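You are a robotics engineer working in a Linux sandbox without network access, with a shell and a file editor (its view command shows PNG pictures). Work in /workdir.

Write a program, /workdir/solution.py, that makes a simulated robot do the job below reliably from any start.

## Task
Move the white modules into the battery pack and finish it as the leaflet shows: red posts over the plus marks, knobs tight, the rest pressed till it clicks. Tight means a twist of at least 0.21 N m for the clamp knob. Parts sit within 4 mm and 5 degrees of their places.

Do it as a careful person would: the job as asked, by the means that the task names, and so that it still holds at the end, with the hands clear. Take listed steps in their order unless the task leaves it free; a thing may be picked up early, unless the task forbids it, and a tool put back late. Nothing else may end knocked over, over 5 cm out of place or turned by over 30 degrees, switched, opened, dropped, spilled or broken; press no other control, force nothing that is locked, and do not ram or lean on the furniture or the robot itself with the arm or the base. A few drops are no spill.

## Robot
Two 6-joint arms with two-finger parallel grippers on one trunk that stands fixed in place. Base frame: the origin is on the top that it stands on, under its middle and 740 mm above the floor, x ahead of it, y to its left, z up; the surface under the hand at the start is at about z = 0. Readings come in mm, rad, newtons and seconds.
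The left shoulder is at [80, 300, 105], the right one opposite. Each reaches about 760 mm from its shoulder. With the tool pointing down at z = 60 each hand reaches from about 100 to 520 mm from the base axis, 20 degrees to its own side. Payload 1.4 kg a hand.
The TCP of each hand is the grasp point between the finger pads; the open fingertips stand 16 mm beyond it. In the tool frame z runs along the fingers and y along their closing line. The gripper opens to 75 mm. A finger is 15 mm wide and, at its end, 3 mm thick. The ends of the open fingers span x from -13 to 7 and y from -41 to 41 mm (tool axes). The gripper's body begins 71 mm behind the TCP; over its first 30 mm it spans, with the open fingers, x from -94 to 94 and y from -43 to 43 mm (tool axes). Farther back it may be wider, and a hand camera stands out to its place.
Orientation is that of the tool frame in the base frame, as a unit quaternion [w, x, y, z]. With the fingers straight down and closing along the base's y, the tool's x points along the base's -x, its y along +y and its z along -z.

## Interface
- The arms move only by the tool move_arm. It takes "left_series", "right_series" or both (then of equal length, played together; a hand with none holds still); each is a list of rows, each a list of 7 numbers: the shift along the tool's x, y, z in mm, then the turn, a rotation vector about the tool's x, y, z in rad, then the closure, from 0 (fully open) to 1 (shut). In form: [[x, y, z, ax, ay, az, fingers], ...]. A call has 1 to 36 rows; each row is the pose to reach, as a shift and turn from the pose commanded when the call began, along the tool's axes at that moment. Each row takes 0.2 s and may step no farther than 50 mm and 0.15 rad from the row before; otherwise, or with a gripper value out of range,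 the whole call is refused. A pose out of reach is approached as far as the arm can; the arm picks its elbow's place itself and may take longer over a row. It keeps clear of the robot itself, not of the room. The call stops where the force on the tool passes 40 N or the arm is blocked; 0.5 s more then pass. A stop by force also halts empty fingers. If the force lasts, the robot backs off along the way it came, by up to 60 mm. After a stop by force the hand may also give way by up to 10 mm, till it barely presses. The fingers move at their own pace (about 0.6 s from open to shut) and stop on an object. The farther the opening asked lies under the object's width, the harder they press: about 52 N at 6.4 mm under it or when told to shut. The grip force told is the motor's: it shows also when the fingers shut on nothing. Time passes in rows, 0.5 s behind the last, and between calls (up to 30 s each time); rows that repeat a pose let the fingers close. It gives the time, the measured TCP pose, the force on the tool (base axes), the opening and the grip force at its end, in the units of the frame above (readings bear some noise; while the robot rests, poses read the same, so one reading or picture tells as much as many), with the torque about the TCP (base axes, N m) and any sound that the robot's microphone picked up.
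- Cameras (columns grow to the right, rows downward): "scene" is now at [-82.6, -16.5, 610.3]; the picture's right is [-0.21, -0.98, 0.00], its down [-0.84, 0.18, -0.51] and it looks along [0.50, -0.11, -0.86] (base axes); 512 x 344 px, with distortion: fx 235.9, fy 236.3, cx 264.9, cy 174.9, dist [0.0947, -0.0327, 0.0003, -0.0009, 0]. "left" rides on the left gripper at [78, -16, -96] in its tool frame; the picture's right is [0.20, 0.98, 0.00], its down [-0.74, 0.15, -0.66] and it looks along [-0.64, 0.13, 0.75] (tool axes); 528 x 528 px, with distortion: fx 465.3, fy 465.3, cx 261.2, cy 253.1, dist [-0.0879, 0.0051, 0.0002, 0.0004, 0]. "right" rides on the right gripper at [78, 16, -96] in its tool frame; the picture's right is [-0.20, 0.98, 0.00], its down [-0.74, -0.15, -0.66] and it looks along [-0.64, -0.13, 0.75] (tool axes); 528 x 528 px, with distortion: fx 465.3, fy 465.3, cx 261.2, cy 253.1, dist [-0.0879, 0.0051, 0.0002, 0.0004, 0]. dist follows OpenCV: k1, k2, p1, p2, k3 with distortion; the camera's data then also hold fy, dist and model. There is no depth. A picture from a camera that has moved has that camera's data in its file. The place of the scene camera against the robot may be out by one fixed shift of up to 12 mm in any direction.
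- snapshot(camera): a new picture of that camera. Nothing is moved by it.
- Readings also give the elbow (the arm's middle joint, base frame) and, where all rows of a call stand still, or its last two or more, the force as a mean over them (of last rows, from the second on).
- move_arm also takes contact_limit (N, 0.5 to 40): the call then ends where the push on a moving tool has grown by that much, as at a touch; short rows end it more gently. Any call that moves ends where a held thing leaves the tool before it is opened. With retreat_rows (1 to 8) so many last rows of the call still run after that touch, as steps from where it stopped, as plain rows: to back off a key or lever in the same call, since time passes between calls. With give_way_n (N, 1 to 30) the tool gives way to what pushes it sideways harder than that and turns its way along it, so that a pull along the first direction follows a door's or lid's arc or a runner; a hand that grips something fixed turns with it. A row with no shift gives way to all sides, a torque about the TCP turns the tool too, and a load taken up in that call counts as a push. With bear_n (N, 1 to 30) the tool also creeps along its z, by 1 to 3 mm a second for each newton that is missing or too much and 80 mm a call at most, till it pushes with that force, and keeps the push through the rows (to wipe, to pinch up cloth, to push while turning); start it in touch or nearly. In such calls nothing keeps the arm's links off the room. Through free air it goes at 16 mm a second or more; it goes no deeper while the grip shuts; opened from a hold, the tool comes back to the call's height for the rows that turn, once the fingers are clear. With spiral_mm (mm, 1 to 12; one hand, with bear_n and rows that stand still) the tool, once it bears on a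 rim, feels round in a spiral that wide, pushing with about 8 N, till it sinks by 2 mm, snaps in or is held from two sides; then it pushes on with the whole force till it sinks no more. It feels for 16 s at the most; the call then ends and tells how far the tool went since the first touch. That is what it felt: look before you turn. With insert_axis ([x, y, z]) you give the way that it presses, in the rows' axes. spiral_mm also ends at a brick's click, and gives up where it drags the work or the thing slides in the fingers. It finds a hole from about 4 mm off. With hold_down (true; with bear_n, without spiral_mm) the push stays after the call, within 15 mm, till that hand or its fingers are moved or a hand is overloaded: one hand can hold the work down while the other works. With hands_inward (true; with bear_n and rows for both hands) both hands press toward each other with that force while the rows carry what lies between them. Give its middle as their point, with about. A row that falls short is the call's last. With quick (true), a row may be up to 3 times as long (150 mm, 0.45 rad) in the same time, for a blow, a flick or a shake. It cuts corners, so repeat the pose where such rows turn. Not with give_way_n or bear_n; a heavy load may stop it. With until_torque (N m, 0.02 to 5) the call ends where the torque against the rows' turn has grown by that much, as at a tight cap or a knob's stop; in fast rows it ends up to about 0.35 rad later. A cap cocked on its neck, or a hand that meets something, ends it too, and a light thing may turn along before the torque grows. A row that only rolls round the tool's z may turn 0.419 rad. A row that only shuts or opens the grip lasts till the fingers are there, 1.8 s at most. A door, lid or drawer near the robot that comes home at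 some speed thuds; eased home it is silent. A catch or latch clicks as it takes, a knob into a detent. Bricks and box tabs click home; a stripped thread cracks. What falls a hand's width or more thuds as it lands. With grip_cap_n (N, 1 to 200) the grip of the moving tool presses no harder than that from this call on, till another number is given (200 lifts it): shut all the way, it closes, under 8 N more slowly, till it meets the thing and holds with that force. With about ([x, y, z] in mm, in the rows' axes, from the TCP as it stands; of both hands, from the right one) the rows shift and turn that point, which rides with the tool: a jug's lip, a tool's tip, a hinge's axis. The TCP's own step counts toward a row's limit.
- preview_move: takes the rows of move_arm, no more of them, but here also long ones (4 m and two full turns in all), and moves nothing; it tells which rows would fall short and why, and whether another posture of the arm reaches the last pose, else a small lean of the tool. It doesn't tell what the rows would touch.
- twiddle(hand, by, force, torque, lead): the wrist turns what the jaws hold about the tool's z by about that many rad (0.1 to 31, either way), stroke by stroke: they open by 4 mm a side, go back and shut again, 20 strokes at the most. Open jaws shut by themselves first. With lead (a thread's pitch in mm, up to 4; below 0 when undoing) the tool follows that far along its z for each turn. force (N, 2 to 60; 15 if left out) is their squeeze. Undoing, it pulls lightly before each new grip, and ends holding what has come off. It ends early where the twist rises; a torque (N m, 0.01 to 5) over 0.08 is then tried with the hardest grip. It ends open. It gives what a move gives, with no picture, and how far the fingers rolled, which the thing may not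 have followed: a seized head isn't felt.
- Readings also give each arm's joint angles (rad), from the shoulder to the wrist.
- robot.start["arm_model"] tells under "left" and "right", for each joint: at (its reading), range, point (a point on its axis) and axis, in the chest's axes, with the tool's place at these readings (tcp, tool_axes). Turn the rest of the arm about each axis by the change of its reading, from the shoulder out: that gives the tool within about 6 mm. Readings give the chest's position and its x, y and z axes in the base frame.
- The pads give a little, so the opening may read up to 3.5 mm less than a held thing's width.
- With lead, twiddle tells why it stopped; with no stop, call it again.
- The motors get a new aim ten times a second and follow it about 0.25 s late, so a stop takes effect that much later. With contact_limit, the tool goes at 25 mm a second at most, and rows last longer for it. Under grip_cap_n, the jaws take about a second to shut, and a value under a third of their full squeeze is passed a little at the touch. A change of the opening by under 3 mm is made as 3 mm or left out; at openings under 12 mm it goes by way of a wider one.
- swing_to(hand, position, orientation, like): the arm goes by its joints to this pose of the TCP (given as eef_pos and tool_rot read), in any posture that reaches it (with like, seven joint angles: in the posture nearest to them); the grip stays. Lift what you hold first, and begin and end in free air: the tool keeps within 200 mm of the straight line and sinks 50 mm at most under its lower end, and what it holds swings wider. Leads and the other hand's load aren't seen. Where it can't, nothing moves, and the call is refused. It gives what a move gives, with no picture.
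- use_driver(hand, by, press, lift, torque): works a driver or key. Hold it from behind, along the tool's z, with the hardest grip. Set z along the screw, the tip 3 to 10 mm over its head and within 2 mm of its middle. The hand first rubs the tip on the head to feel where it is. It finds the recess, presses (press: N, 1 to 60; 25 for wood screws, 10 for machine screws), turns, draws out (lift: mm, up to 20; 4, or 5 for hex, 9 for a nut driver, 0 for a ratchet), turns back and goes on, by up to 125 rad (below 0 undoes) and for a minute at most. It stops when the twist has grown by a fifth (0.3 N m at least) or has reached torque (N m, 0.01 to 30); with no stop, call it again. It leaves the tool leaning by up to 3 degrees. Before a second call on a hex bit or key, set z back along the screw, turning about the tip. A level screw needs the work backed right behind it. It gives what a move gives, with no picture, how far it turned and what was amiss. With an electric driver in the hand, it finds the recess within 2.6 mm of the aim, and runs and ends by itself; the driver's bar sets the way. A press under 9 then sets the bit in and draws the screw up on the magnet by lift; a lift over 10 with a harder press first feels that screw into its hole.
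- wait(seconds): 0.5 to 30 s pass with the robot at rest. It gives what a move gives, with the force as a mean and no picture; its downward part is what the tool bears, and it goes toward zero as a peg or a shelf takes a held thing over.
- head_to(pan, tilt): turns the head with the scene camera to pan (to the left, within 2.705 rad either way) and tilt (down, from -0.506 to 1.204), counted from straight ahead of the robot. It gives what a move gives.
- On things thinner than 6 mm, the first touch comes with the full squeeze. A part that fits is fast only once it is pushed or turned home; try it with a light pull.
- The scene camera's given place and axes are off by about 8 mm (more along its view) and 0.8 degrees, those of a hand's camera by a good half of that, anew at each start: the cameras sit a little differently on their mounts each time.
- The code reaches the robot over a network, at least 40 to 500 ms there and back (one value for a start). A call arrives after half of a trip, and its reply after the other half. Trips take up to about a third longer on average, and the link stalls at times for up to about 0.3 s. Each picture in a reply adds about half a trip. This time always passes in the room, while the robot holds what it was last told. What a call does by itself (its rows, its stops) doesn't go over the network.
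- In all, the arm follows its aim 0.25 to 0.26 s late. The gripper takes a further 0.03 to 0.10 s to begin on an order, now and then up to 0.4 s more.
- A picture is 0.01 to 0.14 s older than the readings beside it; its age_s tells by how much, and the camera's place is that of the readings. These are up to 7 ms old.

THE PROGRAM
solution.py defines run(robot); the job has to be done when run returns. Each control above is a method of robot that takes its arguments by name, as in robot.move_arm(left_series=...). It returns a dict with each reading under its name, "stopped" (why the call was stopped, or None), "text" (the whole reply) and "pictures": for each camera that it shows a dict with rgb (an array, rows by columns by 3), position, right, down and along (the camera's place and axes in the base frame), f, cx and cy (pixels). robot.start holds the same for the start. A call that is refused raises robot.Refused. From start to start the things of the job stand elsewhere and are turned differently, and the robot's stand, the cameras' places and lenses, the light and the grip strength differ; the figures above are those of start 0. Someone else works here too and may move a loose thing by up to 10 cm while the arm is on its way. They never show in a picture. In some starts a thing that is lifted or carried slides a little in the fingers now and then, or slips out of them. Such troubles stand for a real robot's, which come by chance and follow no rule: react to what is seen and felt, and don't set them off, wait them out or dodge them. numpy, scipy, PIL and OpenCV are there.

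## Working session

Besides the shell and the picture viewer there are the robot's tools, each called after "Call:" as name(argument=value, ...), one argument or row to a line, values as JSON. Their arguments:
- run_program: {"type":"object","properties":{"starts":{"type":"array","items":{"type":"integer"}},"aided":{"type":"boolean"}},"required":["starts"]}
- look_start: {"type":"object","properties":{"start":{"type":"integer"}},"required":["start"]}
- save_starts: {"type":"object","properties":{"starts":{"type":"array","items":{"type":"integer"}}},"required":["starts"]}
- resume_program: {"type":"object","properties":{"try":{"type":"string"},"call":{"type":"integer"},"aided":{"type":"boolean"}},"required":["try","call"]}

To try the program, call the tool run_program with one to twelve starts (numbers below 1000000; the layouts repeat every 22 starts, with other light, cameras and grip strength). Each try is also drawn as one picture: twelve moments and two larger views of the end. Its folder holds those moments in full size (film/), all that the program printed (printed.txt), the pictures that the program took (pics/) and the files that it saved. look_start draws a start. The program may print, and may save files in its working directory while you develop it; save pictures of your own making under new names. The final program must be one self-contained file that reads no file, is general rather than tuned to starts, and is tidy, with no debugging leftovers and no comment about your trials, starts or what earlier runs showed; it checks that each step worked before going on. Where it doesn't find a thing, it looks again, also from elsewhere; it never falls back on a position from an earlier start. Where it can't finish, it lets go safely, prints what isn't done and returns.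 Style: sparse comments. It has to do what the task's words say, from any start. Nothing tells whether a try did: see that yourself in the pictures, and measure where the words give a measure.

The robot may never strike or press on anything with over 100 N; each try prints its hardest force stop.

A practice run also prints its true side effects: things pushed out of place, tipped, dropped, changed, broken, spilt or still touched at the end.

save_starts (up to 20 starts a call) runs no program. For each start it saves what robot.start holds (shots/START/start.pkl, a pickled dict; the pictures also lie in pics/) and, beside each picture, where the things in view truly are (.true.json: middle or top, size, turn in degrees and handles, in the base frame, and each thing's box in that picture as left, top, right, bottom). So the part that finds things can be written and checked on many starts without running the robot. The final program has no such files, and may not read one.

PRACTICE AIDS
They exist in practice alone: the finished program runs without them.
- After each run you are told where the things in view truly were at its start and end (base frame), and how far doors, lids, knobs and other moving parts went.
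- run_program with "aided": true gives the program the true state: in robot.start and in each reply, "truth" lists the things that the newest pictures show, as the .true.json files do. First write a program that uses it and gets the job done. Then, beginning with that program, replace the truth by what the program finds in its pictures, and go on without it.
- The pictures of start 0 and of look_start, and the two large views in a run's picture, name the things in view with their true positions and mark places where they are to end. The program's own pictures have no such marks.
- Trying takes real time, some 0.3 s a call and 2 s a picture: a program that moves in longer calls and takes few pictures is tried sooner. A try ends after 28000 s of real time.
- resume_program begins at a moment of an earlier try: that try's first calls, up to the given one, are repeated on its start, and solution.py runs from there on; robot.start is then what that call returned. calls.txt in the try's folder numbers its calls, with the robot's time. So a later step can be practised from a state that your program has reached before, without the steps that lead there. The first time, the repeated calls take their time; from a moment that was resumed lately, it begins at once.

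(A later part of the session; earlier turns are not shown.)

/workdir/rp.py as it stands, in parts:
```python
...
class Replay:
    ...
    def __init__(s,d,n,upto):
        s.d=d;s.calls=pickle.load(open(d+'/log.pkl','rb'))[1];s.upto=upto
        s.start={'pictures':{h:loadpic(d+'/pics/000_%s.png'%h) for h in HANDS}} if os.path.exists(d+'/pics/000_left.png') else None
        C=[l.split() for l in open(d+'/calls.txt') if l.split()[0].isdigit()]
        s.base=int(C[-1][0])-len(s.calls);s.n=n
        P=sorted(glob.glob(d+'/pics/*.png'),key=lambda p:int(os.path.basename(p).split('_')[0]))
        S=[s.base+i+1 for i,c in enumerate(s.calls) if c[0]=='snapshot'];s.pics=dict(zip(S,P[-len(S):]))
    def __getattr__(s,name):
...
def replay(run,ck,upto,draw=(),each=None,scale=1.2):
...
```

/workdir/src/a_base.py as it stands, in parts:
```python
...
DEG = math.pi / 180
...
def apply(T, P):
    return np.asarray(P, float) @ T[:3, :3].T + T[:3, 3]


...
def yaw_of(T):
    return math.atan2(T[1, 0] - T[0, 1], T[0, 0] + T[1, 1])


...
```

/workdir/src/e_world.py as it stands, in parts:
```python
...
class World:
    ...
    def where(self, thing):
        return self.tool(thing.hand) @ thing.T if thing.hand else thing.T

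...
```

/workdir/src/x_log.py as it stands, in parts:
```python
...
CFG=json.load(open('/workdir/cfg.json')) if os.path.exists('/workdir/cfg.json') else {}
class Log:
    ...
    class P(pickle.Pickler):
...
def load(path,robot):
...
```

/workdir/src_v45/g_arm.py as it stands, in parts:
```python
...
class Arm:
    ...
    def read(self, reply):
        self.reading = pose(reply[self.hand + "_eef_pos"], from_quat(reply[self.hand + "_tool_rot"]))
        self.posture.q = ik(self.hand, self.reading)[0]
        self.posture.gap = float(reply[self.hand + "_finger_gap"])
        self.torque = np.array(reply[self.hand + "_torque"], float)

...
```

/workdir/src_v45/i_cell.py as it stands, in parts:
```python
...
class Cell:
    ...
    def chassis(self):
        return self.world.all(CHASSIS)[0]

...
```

```bash
cd /workdir && cat src/e_world.py
```

```text
# What is believed about the arms' errors, the cameras and the things: one Kalman filter.

TOLD_MOUNT = {"left": pose((78.3, -16.15, -95.4), rot((-0.5997, -0.4876, 1.3035))),
              "right": pose((78.1, 16.2, -97.9), rot((-0.5147, -0.6328, 1.6893)))}
OFFSET, FLEX, PLAY, BASE, SLACK, MOUNT = (slice(6 * k, 6 * k + 6) for k in range(6))
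ARM_MEAN = np.concatenate([np.zeros(6), np.array([0, 0.04, -0.04, 0.42, 0.55, 0]) * DEG,
                           np.array([-0.18, -0.05, 0, -0.07, -0.13, -0.09]) * DEG, spread((0, 0, -1.3), (0, -1, 0)), np.zeros(12)])
ARM_SD = np.concatenate([np.array([0.7, 0.7, 0.7, 2.4, 1.6, 3.2]) * DEG, np.array([0, 0.05, 0.06, 0.15, 0.15, 0]) * DEG,
                         np.full(6, 0.06 * DEG), spread((9, 4, 2.5), (0.4, 0.5, 0)), spread(0.35, 0.09), spread(3.5, 0.3)])
ON_TABLE = spread((60, 60, 0.15), (0.1, 0.1, 15))
LYING = spread((60, 60, 0.8), (2.5, 2.5, 15))
PERCHED = spread((8, 8, 5), 9)


class Thing:
    def __init__(self, kind, T, at):
        self.kind, self.shape, self.T, self.at = kind, kind.shape, T, at
        self.hand, self.width = None, 0.0
        self.loose, self.fallen, self.dropped = kind.mass > 0, False, False
        self.support = self.setbacks = self.unseen = self.votes = 0

    def __repr__(self):
        return self.kind.name


class Posture:
    """An arm as it is read: its joints, the way each moved last, the finger gap and the force that it exerts."""

    def __init__(self, hand):
        self.hand, self.q, self.way, self.gap, self.push = hand, np.zeros(6), np.zeros(6), 75.0, np.zeros(6)
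        self.held = None
        self.seen_at = None

    def weight(self, frames):
        torque = own_weight(frames)
        if self.held:
            centre = apply(frames[-1] @ self.held.T, self.held.shape.middle)
            torque = torque + torque_of(frames, centre, np.array([0, 0, -9.81 * self.held.kind.mass]))
        return torque


class World:
    def __init__(self):
        self.arms = {hand: Posture(hand) for hand in HANDS}
        self.at = {"left": slice(0, 36), "right": slice(36, 72), "scene": slice(72, 78)}
        self.x = np.concatenate([ARM_MEAN, ARM_MEAN, np.zeros(6)])
        self.x[self.at["right"]][MOUNT][2] = 2.5
        self.P = np.diag(np.concatenate([ARM_SD, ARM_SD, spread(10, 0.7)]) ** 2)
        self.head, self.things, self.spare = None, [], []
        self.rng = np.random.default_rng(0)

    def all(self, kind):
        return [thing for thing in self.things if thing.kind is kind]

    def add(self, kind, T, sd, like=None):
        if not self.spare:
            self.spare.append(slice(len(self.P), len(self.P) + 6))
            self.P = np.pad(self.P, (0, 6))
        thing = Thing(kind, T, self.spare.pop())
        self.things.append(thing)
        self.define(thing, T, sd, like)
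        return thing

    def remove(self, thing):
        self.things.remove(thing)
        self.spare.append(thing.at)

    def define(self, thing, T, sd, like=None):
        """Sets a thing's pose anew; like, a pose and its derivatives, is what it stands or hangs on."""
        thing.T = T
        J = np.zeros((6, len(self.P)))
        if like is not None:
            J[:, :like[1].shape[1]] = lever(T[:3, 3] - like[0][:3, 3]) @ like[1]
        JP = J @ self.P
        self.P[thing.at], self.P[:, thing.at] = JP, JP.T
        self.P[thing.at, thing.at] = JP @ J.T + np.diag(sd ** 2)

    def loosen(self, at, sd, arm=np.zeros(3)):
        self.P[at, at] += lever(arm) @ np.diag(sd ** 2) @ lever(arm).T

    def shake(self, things, shift):
        """Allows for things having slid by that much on the table, all together."""
        J = np.zeros((len(self.P), 6))
        for thing in things:
            J[thing.at] = lever(thing.T[:3, 3] - things[0].T[:3, 3]) * spread((shift, shift, 0), (0, 0, shift / 4))
        self.P += J @ J.T

    def attach(self, thing, hand, grasp):
        """Hands a thing over to the fingers, which centre it and square it up as they shut."""
        (T, JT), (W, JW) = self.tool(hand, True), self.place(thing)
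        kept = np.array([1, 0, 1, 0, 1, 0])
        off = kept * difference(inv(T) @ W @ grasp.T, np.eye(4))
        J = kept[:, None] * (both_turned(T).T @ (lever(T[:3, 3] - W[:3, 3]) @ JW - JT))
        thing.hand, thing.width, self.arms[hand].held = hand, grasp.width, thing
        thing.setbacks = thing.unseen = 0
        self.define(thing, nudged(np.eye(4), off) @ inv(grasp.T), np.zeros(6), (np.eye(4), J))
        self.loosen(thing.at, spread((0.6, 0.4, 0.6), (0.7, 1.5, 0.7)), thing.T[:3, 3])

    def detach(self, thing, T, sd, like):
        self.arms[thing.hand].held, thing.hand = None, None
        self.define(thing, T, sd, like)

    def arm_pose(self, hand, q, way, derivatives=False):
        x, arm = self.x[self.at[hand]], self.arms[hand]
        weight = arm.weight(chain(hand, q)) - arm.push
        frames = chain(hand, q + x[OFFSET] + x[FLEX] * weight + x[PLAY] * way)
        foot = pose(arm_foot(hand))
        base = nudged(foot, x[BASE]) @ inv(foot)
        T = nudged(base @ frames[-1], x[SLACK])
        if not derivatives:
            return T
        J, joints = np.zeros((6, len(self.P))), both_turned(base) @ jacobian(frames)
        J[:, self.at[hand]][:, :30] = np.hstack([joints, joints * weight, joints * way, lever(T[:3, 3] - foot[:3, 3]), np.eye(6)])
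        return T, J

    def tool(self, hand, derivatives=False):
        return self.arm_pose(hand, self.arms[hand].q, self.arms[hand].way, derivatives)

    def joints_for(self, hand, T, way):
        """The readings at which the tool truly stands at T."""
        q = within_limits(self.rough_joints(hand, T)[0])
        for _ in range(2):
            q = reach(hand, T @ inv(self.arm_pose(hand, q, way)) @ fk(hand, q))
        return q

    def rough_joints(self, hand, tools):
        """Roughly the readings for one or many poses of the tool, and how far they stay inside the arm's limits."""
        x, foot = self.x[self.at[hand]], pose(arm_foot(hand))
        return ik(hand, foot @ inv(nudged(foot, x[BASE])) @ tools, x[OFFSET])

    def links(self, hand, q):
        return chain(hand, q + self.x[self.at[hand]][OFFSET])

    def riding(self, hand, local, at):
        T, J = self.tool(hand, True)
        J = lever(T[:3, :3] @ local[:3, 3]) @ J
        J[:, at] += both_turned(T)
        return T @ local, J

    def mount(self, hand):
        return nudged(TOLD_MOUNT[hand], self.x[self.at[hand]][MOUNT])

    def camera(self, eye):
        if eye in HANDS:
            return self.riding(eye, self.mount(eye), slice(self.at[eye].stop - 6, self.at[eye].stop))
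        J = np.zeros((6, len(self.P)))
        J[:, self.at[eye]] = np.eye(6)
        return nudged(self.head, self.x[self.at[eye]]), J

    def place(self, thing):
        if thing.hand:
            return self.riding(thing.hand, thing.T, thing.at)
        J = np.zeros((6, len(self.P)))
        J[:, thing.at] = np.eye(6)
        return thing.T, J

    def where(self, thing):
        return self.tool(thing.hand) @ thing.T if thing.hand else thing.T

    def robot_parts(self, eye=None):
        parts = [(TRUNK, np.eye(4))]
        for hand, arm in self.arms.items():
            parts.append((gripper_shape(round(arm.gap, 1)), self.tool(hand)))
            if hand != eye:
                parts += list(zip(LINKS, self.links(hand, arm.q)))
        return parts

    def scene(self, eye):
        return [(thing.shape, self.where(thing)) for thing in self.things] + self.robot_parts(eye)

    def aim(self, eye, view):
        """Takes in where a camera stood for a picture."""
        if eye in HANDS:
            arm = self.arms[eye]
            arm.q = ik(eye, view.told @ inv(TOLD_MOUNT[eye]))[0]
            moved = 9.0 if arm.seen_at is None else np.abs(arm.q - arm.seen_at).max()
            keep, arm.seen_at = math.exp(-moved / 0.5 - 0.1 * (moved > 0.002)), arm.q
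            at = slice(self.at[eye].start + SLACK.start, self.at[eye].start + SLACK.stop)
            self.x[at] *= keep
            self.P[at] *= keep
            self.P[:, at] *= keep
            self.loosen(at, ARM_SD[SLACK] * math.sqrt(1 - keep ** 2))
        else:
            if self.head is not None:
                self.loosen(self.at[eye], spread(8, 0.7) * angle_between(self.head, view.told))
            self.head = view.told

    def state(self):
        return self.x.copy(), [thing.T for thing in self.things]

    def set_state(self, state, change=None):
        self.x = state[0].copy() if change is None else state[0] + change[:len(self.x)]
        for thing, T in zip(self.things, state[1]):
            thing.T = T if change is None else nudged(T, change[thing.at])

    def relative(self, eye, thing):
        """The pose of a thing (None: the eye's own gripper) in a camera's frame, and its derivatives."""
        C, JC = self.camera(eye)
        T, JT = self.place(thing) if thing else self.tool(eye, True)
        return C, inv(C) @ T, both_turned(C).T @ (JT - lever(T[:3, 3] - C[:3, 3]) @ JC)

    def sweep(self, view, edges, M, S):
        """The best change of pose M, of covariance S, by the colours beside the edges."""
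        Q = apply(M, edges.points)
        values, vectors = np.linalg.eigh(S)
        L = vectors * np.sqrt(np.maximum(values, 0))
        moves = L[:3].T + np.cross(L[3:].T, (Q - M[:3, 3])[:, None])
        B = (moves[..., :2] - moves[..., 2:] * (Q[:, :2] / Q[:, 2:])[:, None]) * view.f / Q[:, None, 2:]
        values, vectors = np.linalg.eigh(np.einsum("nji,nki->jk", B, B) / len(B))
        pixels = np.sqrt(np.maximum(values, 1e-9))
        if pixels.max() < 1.8 or edges.telling.sum() < 6:
            return np.zeros(6), min(pixels.max(), 6.0)
        B = np.einsum("nji,jk->nik", B, vectors).astype(np.float32)
        guesses = self.rng.normal(size=(int(np.clip(20 * np.prod(np.maximum(1, pixels / 2.5)), 150, 5000)), 6)) * 1.3
        guesses[0] = 0
        size = np.clip(0.12 * np.ptp(edges.uv, axis=0).min(), 1.5, 4.5)
        for gap, jitter in ((size, 3.0), (min(size, 3.0), 1.5), (min(size, 2.5), 0.0)):
            uv = edges.uv[:, None].astype(np.float32) + (B @ guesses.T.astype(np.float32)).transpose(0, 2, 1)
            best = guesses[np.argsort(0.004 * np.sum(guesses ** 2, axis=1) - edges.agreement(view, uv, gap))[:20]]
            guesses = np.vstack([best, np.repeat(best, 15, 0) + self.rng.normal(size=(300, 6)) * np.minimum(jitter / pixels, 0.5)])
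        return L @ vectors @ best[0], 2.5

    def best_fit(self, eye, view, thing, doubts, arm):
        """Fits a thing under ever wider doubts, of which a wider one has to do clearly better; gives whether it fits."""
        state, P = self.state(), self.P
        best = (0.2, state, P)
        for level, doubt in enumerate(doubts):
            self.set_state(state)
            self.P = P.copy()
            self.loosen(thing.at, doubt, arm)
            merit = (self.fit(eye, view, thing, least=0.27, gate=45) or 0) - 0.11 * level
            best = max(best, (merit, self.state(), self.P), key=lambda option: option[0])
            if best[0] > 0.66 - 0.22 * level:
                break
        self.set_state(best[1])
        self.P = best[2]
        self.last_merit = best[0] #dbg
        return best[2] is not P

    def fit(self, eye, view, thing, near=None, least=0.36, gate=30.0):
        """Fits a thing's edges in a picture; if the least share of them fits, takes the result in and gives its merit."""
        start, change = self.state(), np.zeros(len(self.P))
        index = self.things.index(thing) if thing else len(self.things) + 1 + (eye == "right") * (1 + len(LINKS))
        floor = np.diag((spread(0.12, 0.08) if eye in HANDS else spread(1.5, 0.8)) ** 2)
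        C, M, H = self.relative(eye, thing)
        S = H @ self.P @ H.T + floor
        edges = Edges(view, C, self.scene(eye), index, step=5 if eye in HANDS else 2.5, most=220)
        if len(edges) < 8:
            return None
        searched = S
        if near is not None:
            N = both_turned(C).T @ np.diag(near ** -2.0) @ both_turned(C)
            searched = np.linalg.inv(np.linalg.inv(S) + N)
        offset, doubt = self.sweep(view, edges, M, searched)
        for sigma in (doubt, 1.2, 0.7) if doubt > 1.5 else (1.3, 0.7):
            pull = np.linalg.solve(S, offset)
            change = self.P @ H.T @ pull
            self.set_state(start, change)
            C, M, H = self.relative(eye, thing)
            S, base = H @ self.P @ H.T + floor, H @ change
            edges = Edges(view, C, self.scene(eye), index, step=3.5 if eye in HANDS else 2, most=500)
            if len(edges) < 8:
                self.set_state(start)
                return None
            edges.search(view, math.ceil(2 * sigma + 1.5))
            offset = base + floor @ pull
            for wide in (1.5, 1, 1):
                moved = nudged(M, offset - base)
                Q, r, w = edges.errors(view, moved, wide * sigma)
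                if thing is None:
                    w = w * (edges.points[:, 2] > -42) * edges.telling
                J = edges.jacobian(view, Q, moved[:3, 3])
                weighted = J.T * w * min(1, edges.length / 25) / (0.3 + 0.3 * sigma) ** 2
                A = weighted @ J
                offset = S @ np.linalg.solve(np.eye(6) + A @ S, A @ offset + weighted @ r)
        pull = np.linalg.solve(S, offset)
        faint = min(0.3, (0.4 * edges.telling.sum() + 4) / ((~edges.telling).sum() + 1))
        counted = np.where(edges.telling, 1.0, faint) * (True if thing else edges.points[:, 2] > -42)
        share = float(counted @ w / (counted.sum() + 2))
        self.last_fit = dict(edges=edges, w=w, M=moved, surprise=float(pull @ offset), share=share) #dbg
        if share < least or pull @ offset > gate:
            self.set_state(start)
            return None
        PH = self.P @ H.T
        self.set_state(start, PH @ pull)
        self.P -= PH @ np.linalg.solve(np.eye(6) + A @ S, A) @ PH.T
        self.P = (self.P + self.P.T) / 2
        return share - 0.004 * pull @ offset
```

```bash
cd /workdir && cat > exp6.py <<'E'
calls=pickle.load(open('/workdir/runs/%s/log.pkl'%CFG['from'][0],'rb'))[1]
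for n in range(CFG['from'][1],CFG['upto']):
    name,kw,old,_=calls[n]
    r=getattr(robot,name)(**kw)
    if name=='snapshot':
        tr=r.get('truth',[]);tr=tr.get('things',tr) if isinstance(tr,dict) else tr
        print(n+1,kw['camera'],[(t['centre'],t['yaw'],t['tilt'],t['foot_top_z']) for t in tr if CFG['what'] in t['name'] and t['centre'][1]>CFG['ymin']])
E
echo '{"from":["048_start123",202],"exp":"exp6.py","upto":235,"what":"spacer","ymin":-125}' > cfg.json; cat > t100.py <<'E'
import sys;B=sys.argv[1:];sys.argv=['x']
exec(open('rp.py').read())
def each(n,job,R):
    t=job.held
    if t and R.calls[n-R.base-1][0]=='snapshot':
        T=job.world.where(t);P=apply(T,t.shape.hull)
        print('   est',n,apply(T,t.shape.middle),'yaw %.0f tilt %.1f'%(yaw_of(T)/DEG,math.acos(T[2,2])/DEG),T[:2,2]/DEG,'z %.1f %.1f'%(P[:,2].min(),P[:,2].max()),'chassis',apply(job.chassis.T,(0,-24,0)))
replay(B[0],int(B[1]),int(B[2]),[],each)
E
export OMP_NUM_THREADS=1 OPENBLAS_NUM_THREADS=1; python t100.py 048_start123 202 236 | grep est
```

```text
   est 212 [429.83 -99.34  78.32] yaw 63 tilt 0.6 [-0.17 -0.61] z 37.1 119.4 chassis [320.91 153.01  -0.11]
   est 214 [343.33 286.06 121.44] yaw 90 tilt 0.5 [ 0.3  -0.41] z 80.1 162.6 chassis [321.08 152.85  -0.11]
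   est 216 [343.51 285.37 113.63] yaw 90 tilt 0.8 [-0.78 -0.13] z 71.9 154.8 chassis [321.11 153.1   -0.11]
   est 221 [342.36 285.65 111.15] yaw 90 tilt 1.7 [ 1.64 -0.58] z 68.7 152.5 chassis [321.07 152.93  -0.11]
   est 222 [336.66 286.96 112.75] yaw 88 tilt 11.7 [11.44 -2.01] z 62.9 155.0 chassis [320.46 153.39  -0.1 ]
   est 228 [334.97 284.   116.86] yaw 92 tilt 12.8 [12.64  1.41] z 66.3 159.1 chassis [320.47 153.4   -0.1 ]
   est 229 [337.37 284.62 116.67] yaw 90 tilt 12.7 [12.6  0.6] z 66.2 158.9 chassis [320.44 153.49  -0.1 ]
   est 233 [332.75 286.2  103.2 ] yaw 92 tilt 5.5 [5.53 0.02] z 57.8 145.0 chassis [320.37 153.34  -0.1 ]
   est 234 [334.82 287.23 110.94] yaw 90 tilt 13.4 [13.26  0.01] z 60.1 153.1 chassis [320.36 153.39  -0.1 ]
```

Call:
resume_program(
  try="048_start123",
  call=202,
  aided=true,
)

```text
start 123: the program ran to its end; ended at 559 s after 33 calls; force stops 0; side effects: pk spacer0 is still touched; picture: runs/049_start123/film.png
truly, at the start (base frame, mm): pack chassis middle [321.0, 150.0, 42.0], turned -90.0 degrees; pack module middle [143.0, 411.0, 36.0], turned 12.0 degrees; pack module middle [272.0, 696.0, 36.0], turned -77.0 degrees; pack module middle [361.0, 396.0, 36.0], turned -87.0 degrees; pack module middle [503.0, 450.0, 36.0], turned -82.0 degrees; cooling spacer middle [429.0, -102.0, 47.0], turned -119.0 degrees; cooling spacer middle [408.0, -141.0, 47.0], turned -119.0 degrees; cooling spacer middle [387.0, -179.0, 47.0], turned -119.0 degrees; cooling spacer middle [365.0, -218.0, 47.0], turned -119.0 degrees; cooling spacer middle [344.0, -257.0, 47.0], turned -119.0 degrees; clamp frame middle [479.0, 145.0, 18.0], turned -88.0 degrees; clamp knob middle [583.0, -140.0, 15.0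], turned -64.0 degrees; clamp knob middle [255.0, -93.0, 15.0], turned -79.0 degrees; busbar link middle [333.0, -390.0, 9.0], turned -122.0 degrees; busbar link middle [112.0, -72.0, 9.0], turned -9.0 degrees; busbar link middle [120.0, 153.0, 9.0], turned -19.0 degrees
truly, at the end (base frame, mm): pack chassis middle [321.0, 150.0, 42.0], turned -90.0 degrees; pack module middle [345.0, 51.0, 46.0], turned 90.0 degrees; pack module middle [344.0, 117.0, 46.0], turned -90.0 degrees; pack module middle [345.0, 249.0, 46.0], turned -90.0 degrees; pack module middle [345.0, 183.0, 46.0], turned 90.0 degrees; cooling spacer middle [344.0, 279.0, 111.0], turned -88.0 degrees; cooling spacer middle [408.0, -141.0, 47.0], turned -119.0 degrees; cooling spacer middle [387.0, -179.0, 47.0], turned -119.0 degrees; cooling spacer middle [365.0, -218.0, 47.0], turned -119.0 degrees; cooling spacer middle [346.0, 19.0, 51.0], turned -89.0 degrees; clamp frame middle [479.0, 145.0, 18.0], turned -88.0 degrees; clamp knob middle [583.0, -140.0, 15.0], turned -64.0 degrees; clamp knob middle [255.0, -93.0, 15.0], turned -79.0 degrees; busbar link middle [112.0, -72.0, 9.0], turned -9.0 degrees; busbar link middle [120.0, 153.0, 9.0], turned -19.0 degrees; terminal cap middle [75.0, 32.0, 11.0], turned 83.0 degrees
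205 left [([429.0, -102.0, 47.0], -119.0, 0, [6.0, 87.0]), ([346.0, 19.0, 51.0], -89.0, 0, [10.0, 91.0])]
207 left [([429.0, -102.0, 47.0], -119.0, 0, [6.0, 87.0]), ([346.0, 19.0, 51.0], -89.0, 0, [10.0, 91.0])]
209 left [([429.0, -102.0, 47.0], -119.0, 0, [6.0, 87.0]), ([346.0, 19.0, 51.0], -89.0, 0, [10.0, 91.0])]
212 left [([428.0, -103.0, 76.0], -119.0, 1, [35.0, 116.0]), ([346.0, 19.0, 51.0], -89.0, 0, [10.0, 91.0])]
214 left [([344.0, 283.0, 123.0], -90.0, 1, [82.0, 164.0]), ([346.0, 19.0, 51.0], -89.0, 0, [10.0, 91.0])]
216 left [([343.0, 282.0, 114.0], -91.0, 1, [73.0, 155.0]), ([346.0, 19.0, 51.0], -89.0, 0, [10.0, 91.0])]
221 left [([336.0, 282.0, 113.0], -91.0, 12, [63.0, 163.0]), ([346.0, 19.0, 51.0], -89.0, 0, [10.0, 91.0])]
222 right [([336.0, 282.0, 113.0], -91.0, 12, [63.0, 163.0]), ([346.0, 19.0, 51.0], -89.0, 0, [10.0, 91.0])]
228 left [([337.0, 280.0, 118.0], -89.0, 14, [67.0, 168.0]), ([346.0, 19.0, 51.0], -89.0, 0, [10.0, 91.0])]
229 right [([337.0, 280.0, 118.0], -89.0, 14, [67.0, 168.0]), ([346.0, 19.0, 51.0], -89.0, 0, [10.0, 91.0])]
233 left [([334.0, 282.0, 113.0], -89.0, 14, [62.0, 164.0]), ([346.0, 19.0, 51.0], -89.0, 0, [10.0, 91.0])]
234 right [([334.0, 282.0, 113.0], -89.0, 14, [62.0, 164.0]), ([346.0, 19.0, 51.0], -89.0, 0, [10.0, 91.0])]
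235 calls 64s {'move_arm': 53, 'snapshot': 10}
```

```bash
cd /workdir && echo '{}' > cfg.json && cat src/f_find.py
```

```text
# Finding things in a picture by their colours.

def rests_period(kind, rest):
    return kind.period if abs(rest[2, 2]) > 0.9 else 2 * math.pi


class Finder:
    def __init__(self, world, ground, eye, view):
        self.ground, self.eye, self.view = ground, eye, view
        self.lifts = {FRAME: (14, 0) if world.all(REST) else (14,), SPACER: (6, 0)}
        self.cell = 1 if eye == "scene" else 3
        columns, rows = np.meshgrid(np.arange(0, view.w, self.cell), np.arange(0, view.h, self.cell))
        self.uv = np.stack([columns, rows], -1).astype(np.float32)
        self.rays = view.rays(self.uv).reshape(-1, 3)
        self.camera = world.camera(eye)[0]
        self.near = np.zeros(columns.shape, np.float32)
        self.known = np.full(columns.shape, -1)
        self.cover(world.scene(eye))

    def cover(self, scene):
        near, colour, which = (v.reshape(self.near.shape) for v in cast(self.rays, self.camera, scene))
        hit = (which >= 0) & (near > self.near)
        self.near[hit], self.known[hit] = near[hit], colour[hit]

    def seeds(self, kind, most):
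        """Middles of the patches of a kind's colour that nothing known accounts for."""
        view, level = self.view, apply(kind.rests[0], kind.anchor)[2]
        ground = view.on_level(self.camera, self.uv, level)
        depth = (ground - self.camera[:3, 3]) @ self.camera[:3, 2]
        usable = self.ground.holds(ground) & (depth < (1200 if self.eye == "scene" else 620))
        taken = cv2.dilate((self.known >= 0).astype(np.uint8), np.ones((3, 3), np.uint8)) > 0
        like = (view.like(kind.colour) * view.valid)[::self.cell, ::self.cell] * usable * ~taken
        patch = min(kind.shape.radius * 0.35, 40) if kind not in (CHASSIS, MODULE) else 12
        size = patch * view.f[0] / np.median(depth[usable]) / self.cell if usable.any() else 1
        around = cv2.GaussianBlur(view.like(kind.colour)[::self.cell, ::self.cell].copy(), (0, 0), 3 * max(size, 1))
        like = cv2.GaussianBlur(like, (0, 0), max(size, 1)) - around * (kind.shape.radius < 60)
        reach = 2 * int(max(size, 1.5)) + 1
        rows, columns = np.nonzero((like >= cv2.dilate(like, np.ones((reach, reach), np.uint8))) & (like > 0.1))
        order = np.argsort(-like[rows, columns])[:most]
        return ground[rows[order], columns[order]]

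    def match(self, kind, poses, slide):
        """The best of these poses, each shifted in the picture by up to slide (mm): its score and the pose."""
        view, camera, shape = self.view, self.camera, kind.shape
        into = inv(camera)
        middle = apply(into @ poses[0], shape.middle)
        corners = np.vstack([apply(into @ T, shape.hull) for T in poses])
        if corners[:, 2].min() < 40:
            return -1.0, poses[0]
        uv = view.project(corners)
        step = max(shape.radius * view.f[0] / middle[2] / (30 if shape.radius > 100 else 17), 0.7)
        pad = int(slide * view.f[0] / middle[2] / step) + 1
        low, count = uv.min(0) - (3 + pad) * step, np.minimum(np.ptp(uv, axis=0) / step, 150).astype(int) + 7 + 2 * pad
        grid = low + step * np.stack(np.meshgrid(np.arange(count[0]), np.arange(count[1])), -1)
        hidden = lookup(self.near, grid / self.cell)
        shown = lookup(view.valid, grid) * (hidden < 1 / (middle[2] + 0.2 * shape.radius))
        table = lookup(view.like("table"), grid)
        inside = {c: shown * ((lookup(view.like(c), grid) if c != ANY else 0.7 - 0.7 * table) * 1.3 - 0.3 - 0.7 * table)
                  for c in np.unique(shape.colours)}
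        main = np.bincount(shape.colours, [np.prod(np.sort(np.ptp(s.corners, axis=0))[1:]) for s in shape.solids]).argmax()
        around = shown * (hidden == 0) * (table - (lookup(view.like(main), grid) if main != ANY else 0))
        inner = grid[pad:-pad, pad:-pad]
        rays, best = view.rays(inner).reshape(-1, 3), (-1.0, poses[0])
        for T in poses:
            M = inv(T) @ camera
            near, solid = (v.reshape(inner.shape[:2]) for v in shape.cast(M[:3, 3], rays @ M[:3, :3].T))
            body = near > 0
            ring = (cv2.dilate(body.astype(np.uint8), np.ones((5, 5), np.uint8)) > 0) & ~body
            total, weights = 0.0, 1e-6
            for evidence, mask in [(around, ring)] + [(inside[c], body & (shape.colours[solid] == c)) for c in inside]:
                if mask.any():
                    weight = math.sqrt(mask.sum())
                    total = total + cv2.matchTemplate(evidence.astype(np.float32), mask.astype(np.float32), cv2.TM_CCORR) / weight
                    weights += weight
            if body.any() and total.max() / weights > best[0]:
                shift = (np.array(np.unravel_index(total.argmax(), total.shape))[::-1] - pad) * step
                centre = apply(T, shape.middle)
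                there = view.on_level(camera, view.project(apply(into, centre)) + shift, centre[2])
                best = (float(total.max() / weights), shifted(T, there - centre))
        return best

    def guess(self, kind, seed, rest):
        period = rests_period(kind, rest)
        stride = min(0.3, 14 / kind.shape.radius)
        yaws = np.linspace(0, period, math.ceil(period / stride), endpoint=False)
        anchor, eye = apply(rest, kind.anchor), self.camera[:3, 3]
        seed = eye + (seed - eye) * (anchor[2] - eye[2]) / (seed[2] - eye[2])
        poses = [flat(*seed[:2], yaw) @ pose((-anchor[0], -anchor[1], 0)) @ rest for yaw in yaws]
        score, T = self.match(kind, poses, 20 if kind in (CHASSIS, MODULE) else 0.7 * kind.shape.radius)
        if score > 0.1:
            centre = pose(apply(T, kind.shape.middle) * (1, 1, 0))
            turns = np.linspace(-1, 1, 7) * min(stride, period / 2) if period > 0.1 else [0]
            score, T = self.match(kind, [centre @ flat(0, 0, a) @ inv(centre) @ T for a in turns], 0.12 * kind.shape.radius)
        return score, T

    def leaflet(self):
        """The leaflet's pose by its lower edge: paper behind it, table before it and beside its ends."""
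        def strip(x0, x1, y0, y1):
            return np.array([(x, y, 0) for x in np.linspace(x0, x1, 9) for y in (y0, y1)])

        view, into = self.view, inv(self.camera)
        taken = cv2.dilate((self.known >= 0).astype(np.float32), np.ones((3, 3), np.uint8))
        paper, table = view.like("paper") * view.valid * (1 - taken), np.maximum(view.like("table") * view.valid, 0.7 * taken)
        parts = ((paper, strip(-200, 200, 5, 14)), (table, strip(-200, 200, -14, -7)), (table, strip(224, 250, -4, 12)),
                 (table, strip(-250, -224, -4, 12)), (paper, strip(170, 200, 5, 14)), (paper, strip(-200, -170, 5, 14)),
                 (1 - table, strip(-190, 190, 50, 110)))
        places = np.stack(np.meshgrid(np.arange(330, 740, 4), np.arange(-520, 521, 8), 0), -1).reshape(-1, 1, 3)
        best = (0.0, None)
        for yaw in np.arange(-0.5, 0.51, 0.04) - math.pi / 2:
            score, left = np.ones(len(places)), np.arange(len(places))
            for evidence, points in parts:
                uv = view.project(apply(into, places[left] + points @ rz(yaw).T))
                score[left] *= 0.15 + 0.85 * lookup(evidence, uv).mean(1)
                left = left[score[left] > max(best[0], 0.02)]
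            if len(left):
                k = left[score[left].argmax()]
                best = (float(score[k]), flat(*places[k, 0, :2], yaw))
        return best

    def guesses(self, kind, least, fallen):
        if kind is LEAFLET:
            found = [self.leaflet()] if self.eye == "scene" else []
        else:
            rests = [shifted(rest, (0, 0, lift)) for rest in kind.rests for lift in self.lifts.get(kind, (0,))]
            found = [self.guess(kind, seed, rest) for seed in self.seeds(kind, 6 + kind.count) for rest in rests + kind.falls * fallen]
        return [guess for guess in found if guess[0] > least]


class Glimpse:
    """What a close view shows of a part's colours where nothing known has them."""

    def __init__(self, finder, shape):
        self.view, self.camera, self.near, self.cell, self.shape = finder.view, finder.camera, finder.near.copy(), finder.cell, shape
        self.uv, known = finder.uv.reshape(-1, 2), finder.known.ravel()
        expected = np.where(known >= 0, known, np.where(finder.ground.holds(self.view.on_level(self.camera, self.uv, 0)), TABLE, ANY))
        usual = np.where(expected == ANY, 0.85, np.maximum(self.view.likes(expected, self.uv), 0.3)).astype(np.float32)
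        self.novelty = {c: ((self.view.likes(np.full(len(usual), c), self.uv) - usual) * lookup(self.view.valid, self.uv)).reshape(self.near.shape)
                        for c in np.unique(shape.skin[2])}

    def places(self, rng, R):
        """For each turn, a middle at which some point of the part would lie in line with a new patch of its colour."""
        points, _, colours = self.shape.skin
        weight = np.ravel([cv2.GaussianBlur(e.clip(0), (0, 0), 2) ** 3 + 1e-9 for e in self.novelty.values()]).reshape(len(self.novelty), -1)
        weight = (weight / np.sqrt(weight.sum(1, keepdims=True))).astype(float)
        colour, cell = np.divmod(rng.choice(weight.size, len(R), p=weight.ravel() / weight.sum()), weight.shape[1])
        counts = np.unique(colours, return_counts=True)[1]
        k = np.argsort(colours)[(np.cumsum(counts) - counts)[colour] + rng.integers(0, counts[colour])]
        offsets = np.einsum("nij,nj->ni", R, points[k])
        return self.view.on_level(self.camera, self.uv[cell], rng.uniform(5, 100, (len(R), 1)) + offsets[:, 2:]) - offsets

    def explained(self, R, centres):
        """For many turns and middles of the part: how much of it would show, weighted by its fit and plain."""
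        points, normals, colours = self.shape.skin
        R = (R.transpose(0, 2, 1) @ self.camera[:3, :3]).astype(np.float32)
        Q = points @ R + apply(inv(self.camera), centres).astype(np.float32)[:, None]
        depth, uv = np.maximum(Q[..., 2], 60), self.view.project(Q)
        area = np.maximum(-np.sum(normals @ R * Q, axis=2), 0) / depth * (300 / depth) ** 2
        area *= (lookup(self.near, uv / self.cell) < 1 / (depth - 4)) * lookup(self.view.valid, uv)
        fit = sum(np.sum(area[:, colours == c] * lookup(e, uv[:, colours == c] / self.cell), axis=1) for c, e in self.novelty.items())
        return np.array([fit, area.sum(1)]) / len(points)


def settled(shape, R, centres, relief):
    """Lets a shape sink onto the relief from many turns and middles; gives these as they come to rest."""
    slopes = np.stack(np.meshgrid(*[np.arange(-2, 3, dtype=np.float32)] * 2), -1).reshape(-1, 2)
    for step in (0.2, 0.07, 0.025):
        P = shape.skin[0][:150] @ R.transpose(0, 2, 1).astype(np.float32)
        need = relief(P[..., :2] + centres[:, None, :2]) - P[..., 2]
        heights = (need[:, None] - step * slopes @ P[..., :2].transpose(0, 2, 1)).max(2)
        a, b = step * slopes[(heights + step * np.abs(slopes).sum(1)).argmin(1)].T
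        R = Rotation.from_rotvec(np.column_stack([np.arctan(b), -np.arctan(a), 0 * a])).as_matrix() @ R
    return R, np.column_stack([centres[:, :2], heights.min(1)])


def perches(kind, glimpses, relief, rng):
    """Guesses for a part that has dropped onto other things: poses in which it could rest there, bred by their fit."""
    shape, rests = kind.shape, np.array(kind.rests + kind.falls)[:, :3, :3]
    way = rng.integers(0, len(rests), 12000)
    R = Rotation.from_euler("z", rng.uniform(0, 2 * math.pi, (len(way), 1))).as_matrix() @ rests[way]
    centres = np.vstack([glimpse.places(rng, share) for glimpse, share in zip(glimpses, np.array_split(R, len(glimpses)))])
    for age, scale in enumerate(0.2 * 0.8 ** np.arange(11)):
        if age < 6:
            R, centres = settled(shape, R, centres, relief)
        fit, area = sum(glimpse.explained(R, centres) for glimpse in glimpses)
        order = np.argsort(10 * (centres[:, 2] > 125) - fit)
        best = [order[way[order] == k][:int(2000 * scale) // len(rests)] for k in range(len(rests))]
        guesses = [(float(fit[k] / max(area[k], 0.5)), pose(centres[k], R[k]) @ pose(-shape.middle)) for k, *_ in best if fit[k] > 0.6 * fit.max()]
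        R, centres, way = (np.concatenate([values[np.concatenate(best)]] * 8) for values in (R, centres, way))
        noise = rng.normal(size=(len(way), 6)) * scale * (np.arange(len(way)) >= len(way) // 8)[:, None]
        R, centres = Rotation.from_rotvec(noise[:, 3:] * (age > 4, age > 4, 2)).as_matrix() @ R, centres + shape.radius * noise[:, :3]
    return guesses


class Ground:
    """Where the table has been seen, in cells of 10 mm."""

    def __init__(self):
        self.points = np.stack(np.meshgrid(np.arange(-150, 851, 10.0), np.arange(-950, 951, 10.0), 0.0), -1)[:, :, 0]
        self.table = np.zeros(self.points.shape[:2], bool)
        self.bare, self.outline = self.table.copy(), self.table.astype(np.uint8)

    def under(self, scene):
        mask = np.zeros(self.table.shape, np.uint8)
        for shape, T in scene:
            for solid in shape.solids if shape is TRUNK else [shape]:
                cells = (apply(T, solid.corners) - self.points[0, 0])[:, :2] / 10
                cv2.fillConvexPoly(mask, cv2.convexHull(np.round(cells).astype(np.int32)), 1)
        return mask

    def note(self, view, camera, scene):
        Q = apply(inv(camera), self.points)
        bare = (Q[..., 2] > 50) & (Q[..., 2] < 1200) & (lookup(view.like("table") * view.valid, view.project(Q)) > 0.6)
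        self.bare |= bare
        self.table |= bare | (cv2.dilate(self.under(scene), np.ones((3, 3), np.uint8)) > 0)
        cells = cv2.findNonZero(cv2.morphologyEx(self.table.astype(np.uint8), cv2.MORPH_OPEN, np.ones((5, 5), np.uint8)))
        if cells is not None:
            cv2.fillConvexPoly(self.outline, cv2.convexHull(cells), 1)

    def holds(self, P):
        return lookup(cv2.erode(self.outline, np.ones((3, 3), np.uint8)), (P - self.points[0, 0])[..., :2] / 10) > 0

    def relief(self, scene):
        """A function that gives the height of the scene at places on the table."""
        low, high, far = self.points[0, 0, :2], self.points[-1, -1, :2], 30000.0
        grid = np.stack(np.meshgrid(*(np.arange(a, b, 2.5) for a, b in zip(low, high)), far), -1)[:, :, 0]
        near = cast(grid.reshape(-1, 3) * (1, -1, 1) / far, pose((0, 0, far), rx(math.pi)), scene)[0]
        heights = (far - 1 / near).reshape(grid.shape[:2]).astype(np.float32)
        return lambda P: lookup(heights, (P - low) / 2.5)

    def near(self, point, reach):
        return np.exp(-np.sum((self.points - point)[..., :2] ** 2, axis=-1) / reach ** 2)

    def room(self, obstacles):
        free = cv2.morphologyEx(self.table.astype(np.uint8), cv2.MORPH_CLOSE, np.ones((2, 2), np.uint8)) & ~self.under(obstacles)
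        return 10 * cv2.distanceTransform(free, cv2.DIST_L2, 5)

    def unexplained(self, scene):
        """For each cell, how much table about it has neither been seen bare nor lies by something known."""
        known = cv2.dilate(self.under(scene), np.ones((3, 3), np.uint8))
        open_cells = cv2.erode(self.outline, np.ones((5, 5), np.uint8)) & ~known & ~self.bare
        return cv2.GaussianBlur(open_cells.astype(np.float32), (0, 0), 3)


LARGE = (CHASSIS, FRAME, MODULE, FULL_RACK)
SEARCH_ORDER = ((CHASSIS,), (FRAME, MODULE, FULL_RACK), (LEAFLET,), (LINK, PLUG, MONITOR, KNOB), (STAND,), (SPACER, RED_CAP, BLACK_CAP))


class Eyes:
    def __init__(self, robot, world):
        self.robot, self.world, self.ground = robot, world, Ground()
        self.tables, self.leads = {eye: [] for eye in world.at}, []
        self.last_seen, self.lost, self.glimpses = {}, set(), {}

    def view_of(self, eye, picture):
        colour, share = table_colour(picture["rgb"])
        if share > 0.12:
            self.tables[eye].append(colour)
        view = View(picture, np.median(self.tables[eye], axis=0) if self.tables[eye] else colour)
        self.world.aim(eye, view)
        return view

    def take(self, eye):
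        return self.view_of(eye, self.robot.snapshot(camera=eye)["pictures"][eye])

    def lose(self, thing, fallen=True):
        if thing in self.world.things:
            self.world.remove(thing)
        self.last_seen[thing.kind], self.glimpses[thing.kind] = thing.T[:3, 3], []
        self.lost |= {thing.kind} if fallen else set()
        self.ground.bare &= self.ground.near(thing.T[:3, 3], 170) < 0.37

    def drop_guesses(self):
        """Forgets what rests on the head's camera as it was before the hands' cameras corrected it."""
        self.leads, self.ground.bare[:] = [], False
        for leaflet in self.world.all(LEAFLET):
            self.world.remove(leaflet)

    def lacks(self, kind):
        if kind in (FULL_RACK, SPACER) and bool(self.world.all(RACK)) != (kind is SPACER):
            return False
        return len(self.world.all(kind)) < kind.count

    def missing(self):
        return [kind for group in SEARCH_ORDER for kind in group if self.lacks(kind)]

    def shown(self, eye, view, thing):
        """The share of a thing that should show in a picture, and how much of that shows bare table instead."""
        camera, T = self.world.camera(eye)[0], self.world.where(thing)
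        Q = apply(inv(camera) @ T, thing.shape.hull)
        uv = view.project(Q)
        if Q[:, 2].max() < 30 or np.any(uv.max(0) < 0) or np.any(uv.min(0) > (view.w, view.h)):
            return 0.0, 0.0
        low, high = np.maximum(uv.min(0), -300), np.minimum(uv.max(0), 830)
        uv = np.stack(np.meshgrid(*np.linspace(low, high, 22).T), -1).reshape(-1, 2)
        uv = uv[cast(view.rays(uv), camera, [(thing.shape, T)])[2] == 0]
        if not len(uv):
            return 0.0, 0.0
        free = (cast(view.rays(uv), camera, self.world.scene(eye))[2] == self.world.things.index(thing)) * lookup(view.valid, uv)
        return float(free.mean()), float(free @ lookup(view.like("table"), uv) / (free.sum() + 1))

    def in_range(self, eye, things, farthest):
        camera, order = self.world.camera(eye)[0], []
        for thing in things:
            x, y, z = apply(inv(camera) @ self.world.where(thing), thing.shape.middle)
            if z < farthest + thing.shape.radius and max(abs(x), abs(y)) < (1.15 if eye == "scene" else 0.6) * z + 1.3 * thing.shape.radius:
                order.append(thing)
        return sorted(order, key=lambda t: KINDS.index(t.kind))

    def track(self, eye, view, things, farthest=520):
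        """Fits the things that are in range; gives those that fit."""
        return [t for t in self.in_range(eye, things, farthest) if self.world.fit(eye, view, t)]

    def look(self, eye, view=None):
        """Takes in a picture: known things are fitted, those that have gone are dropped, missing ones are sought."""
        view, world = view or self.take(eye), self.world
        farthest = 520 if eye in HANDS else 1100
        known = [t for t in world.things if t.kind is not LEAFLET and not t.hand]
        fitted = self.track(eye, view, known, farthest)
        for thing in self.in_range(eye, known, farthest):
            if thing in fitted:
                thing.support = min(thing.support + (eye in HANDS), 3)
            elif thing.loose or thing.kind is STAND:
                share, bare = self.shown(eye, view, thing)
                thing.support -= eye in HANDS and share > 0.6
                if share > 0.5 and bare > 0.55:
                    self.lose(thing)
                elif thing.support < 0:
                    dbg('DISPROVED', thing, thing.T[:3, 3]) #dbg
                    self.lose(thing, fallen=False)
        self.ground.note(view, world.camera(eye)[0], [(t.shape, t.T) for t in world.things if not t.hand])
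        fitted += self.discover(eye, view)
        for thing in fitted if eye in HANDS else ():
            if thing.kind is STAND:
                self.orient(eye, view, thing)
        return fitted

    def merit(self, eye, view, thing, T):
        """How well a thing's edges would fit a picture at that pose; nothing is taken in."""
        state, P = self.world.state(), self.world.P.copy()
        thing.T = T
        merit = self.world.fit(eye, view, thing, spread(3, 3), 0.2) or 0.0
        self.world.set_state(state)
        self.world.P = P
        return merit

    def orient(self, eye, view, stand):
        """The stand's ends look much alike, so every close view has a vote on which is which."""
        turned = stand.T @ flat(0, 0, math.pi)
        stand.votes += self.merit(eye, view, stand, stand.T) - self.merit(eye, view, stand, turned)
        if stand.votes < 0:
            dbg('stand votes %.2f' % stand.votes) #dbg
            stand.T, stand.votes = turned, -stand.votes

    def find_ends(self, eye, view, frame):
        """The frame's long edges fit wherever it lies along them, so its ends are sought by their colour."""
        x, shifts, camera = fan(280, 4), fan(96, 4), self.world.camera(eye)[0]
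        Q = apply(inv(camera) @ self.world.where(frame), np.stack(np.meshgrid(x, (-21, 0, 21), 8), -1).reshape(-1, 3))
        uv, others = view.project(Q), [entry for entry in self.world.scene(eye) if entry[0] is not frame.shape]
        steep = -Q @ camera[2, :3] > 0.55 * np.linalg.norm(Q, axis=1)
        free = (cast(view.rays(uv), camera, others)[0] * Q[:, 2] < 1.01) * lookup(view.valid, uv) * (Q[:, 2] > 40) * steep
        brass = (free * lookup(view.like("brass") - np.maximum(view.like("table"), view.like("dark")), uv)).reshape(3, -1)
        off = np.abs(x - shifts[:, None])
        scores = (off < 176) @ (brass[0] + brass[2]) + (np.abs(off - STUD) < 16) @ brass[1] - 0.04 * np.abs(shifts)
        dbg('ends %.0f gain %.1f' % (shifts[scores.argmax()], scores.max() - scores[len(shifts) // 2])) #dbg
        if scores.max() > scores[len(shifts) // 2] + 5:
            frame.T = frame.T @ pose((shifts[scores.argmax()], 0, 0))
            self.world.loosen(frame.at, spread(5 * np.abs(frame.T[:3, 0]), 0))
            self.world.fit(eye, view, frame)

    def is_upended(self, eye, view, thing):
        """Whether a fallen link or cap has turned out to be the other way up; only the holes in its foot tell."""
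        M, circle = inv(self.world.camera(eye)[0]) @ self.world.where(thing), np.array([rz(a)[0] for a in np.arange(12) * math.pi / 6])
        facing = -unit(apply(M, thing.shape.middle)) @ M[:3, 2]
        for x in thing.kind.holes if thing.dropped and abs(facing) > 0.4 else ():
            uv = view.project(apply(M, np.array([2.5 * circle, 7.3 * circle]) + (x, 0, thing.shape.high[2] * (facing > 0))))
            which = cast(view.rays(uv).reshape(-1, 3), self.world.camera(eye)[0], self.world.scene(eye))[2].reshape(2, -1)
            free = (which == self.world.things.index(thing)) & (lookup(view.valid, uv) > 0.99)
            if free.sum(1).min() > 7:
                light, sat = ([np.median(ring[used]) for ring, used in zip(lookup(image, uv), free)] for image in (view.light, view.sat))
                hollow = light[0] < light[1] - 0.12 and sat[0] > 0.4 * sat[1] - 0.1
                thing.votes += abs(facing) * (1 if hollow == (facing < 0) else -1)
                dbg('holes facing %.2f light %.2f %.2f sat %.2f %.2f votes %.2f' % (facing, *light, *sat, thing.votes)) #dbg
        upended = thing.votes < 0
        if upended:
            thing.T, thing.votes, thing.fallen = thing.T @ pose(2 * thing.shape.middle, rx(math.pi)), -thing.votes, True
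        return upended

    def merit_of_guess(self, eye, view, kind, T, doubt):
        thing = self.world.add(kind, T, doubt)
        merit = self.merit(eye, view, thing, T)
        self.world.remove(thing)
        return merit

    def rating(self, eye, view, score, T, kind):
        """How likely a guess is: by its colours, from near by also by its edges, and less so if it has the part fallen over."""
        if eye in HANDS and score > 0.25 and kind.falls:
            score += 1.3 * self.merit_of_guess(eye, view, kind, T, LYING)
        return score - 0.12 * kind.has_fallen(T)

    def discover(self, eye, view):
        finder, found = Finder(self.world, self.ground, eye, view) if self.missing() else None, []
        for group in SEARCH_ORDER:
            guesses = [(*guess, kind) for kind in group if self.lacks(kind) for guess in finder.guesses(kind, 0.15, kind in self.lost)]
            for score, T, kind in sorted(guesses, key=lambda guess: -self.rating(eye, view, *guess)):
                if self.lacks(kind) and (kind is LEAFLET or self.is_vacant(kind, T)):
                    plain = score > 0.25 if eye in HANDS or kind is LEAFLET else score > 0.42 and kind in LARGE
                    if kind is STAND:
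                        plain = plain and score > 0.5 and np.linalg.norm((T - finder.camera)[:3, 3]) < 420
                    new = self.confirm(eye, view, kind, T) if plain else []
                    if new:
                        finder.cover([(thing.shape, thing.T) for thing in new])
                    elif kind is not LEAFLET:
                        self.leads.append((kind, T, score))
                    found += new
        for kind in (kind for kind in self.missing() if kind in self.lost and kind.mass and eye in HANDS):
            found += self.discover_perched(finder, kind)
        return found

    def discover_perched(self, finder, kind):
        glimpses = self.glimpses[kind] = self.glimpses.get(kind, [])[-5:] + [Glimpse(finder, kind.shape)]
        relief = self.ground.relief([(t.shape, t.T) for t in self.world.things if not t.hand] + [(TRUNK, np.eye(4))])
        guesses = [guess for guess in perches(kind, glimpses, relief, self.world.rng) if guess[0] > 0.08]
        for score, T in sorted(guesses, key=lambda guess: -guess[0] - self.merit_of_guess(finder.eye, finder.view, kind, guess[1], PERCHED))[:1]:
            new = self.confirm(finder.eye, finder.view, kind, T, PERCHED) if score > 0.2 else []
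            dbg('perched', kind.name, '%.2f' % score, apply(T, kind.shape.middle), T[2, :3], new) #dbg
            self.leads.append((kind, T, 2 * score))
            return new
        return []

    def is_vacant(self, kind, T, overlap=10.0, without=None):
        others = [(t.shape, t.T) for t in self.world.things if not t.hand and t.kind is not LEAFLET and t is not without]
        centre = apply(T, kind.shape.middle)[None]
        return all(gap_between(kind.shape, T, shape, at, 1) > -overlap and shape.distance(apply(inv(at), centre), 1) > 0
                   for shape, at in others + [(TRUNK, np.eye(4))])

    def confirm(self, eye, view, kind, T, doubt=None):
        """Adds a thing where its edges bear the guess out, with what belongs to it."""
        world = self.world
        thing = world.add(kind, T, doubt if doubt is not None else LYING if kind in (MONITOR, PLUG) or T[2, 2] < 0.9 else ON_TABLE)
        thing.fallen, thing.dropped = kind.has_fallen(T), kind in self.lost
        if kind is LEAFLET:
            return [thing]
        least = (0.5 if eye in HANDS else 0.35) + 0.03 * thing.fallen
        shows = self.shown(eye, view, thing)[0] > (0.4 if kind in LARGE else 0.6) + 0.15 * thing.fallen
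        if not shows or not world.fit(eye, view, thing, spread(3, 3), least) or not self.is_vacant(kind, thing.T, 4.5, thing):
            world.remove(thing)
            return []
        like, tight = world.place(thing), spread((1, 1, 0.1), (0.2, 0.2, 0.7))
        if kind is FULL_RACK:
            spacers = [world.add(SPACER, thing.T @ slot, tight, like) for slot in SLOTS]
            rack = world.add(RACK, thing.T, tight, world.place(thing))
            world.remove(thing)
            return spacers + [rack]
        if kind is FRAME and not world.all(REST):
            return [thing, world.add(REST, shifted(thing.T, (0, 0, -14)), 3 * tight, like)]
        return [thing]
```

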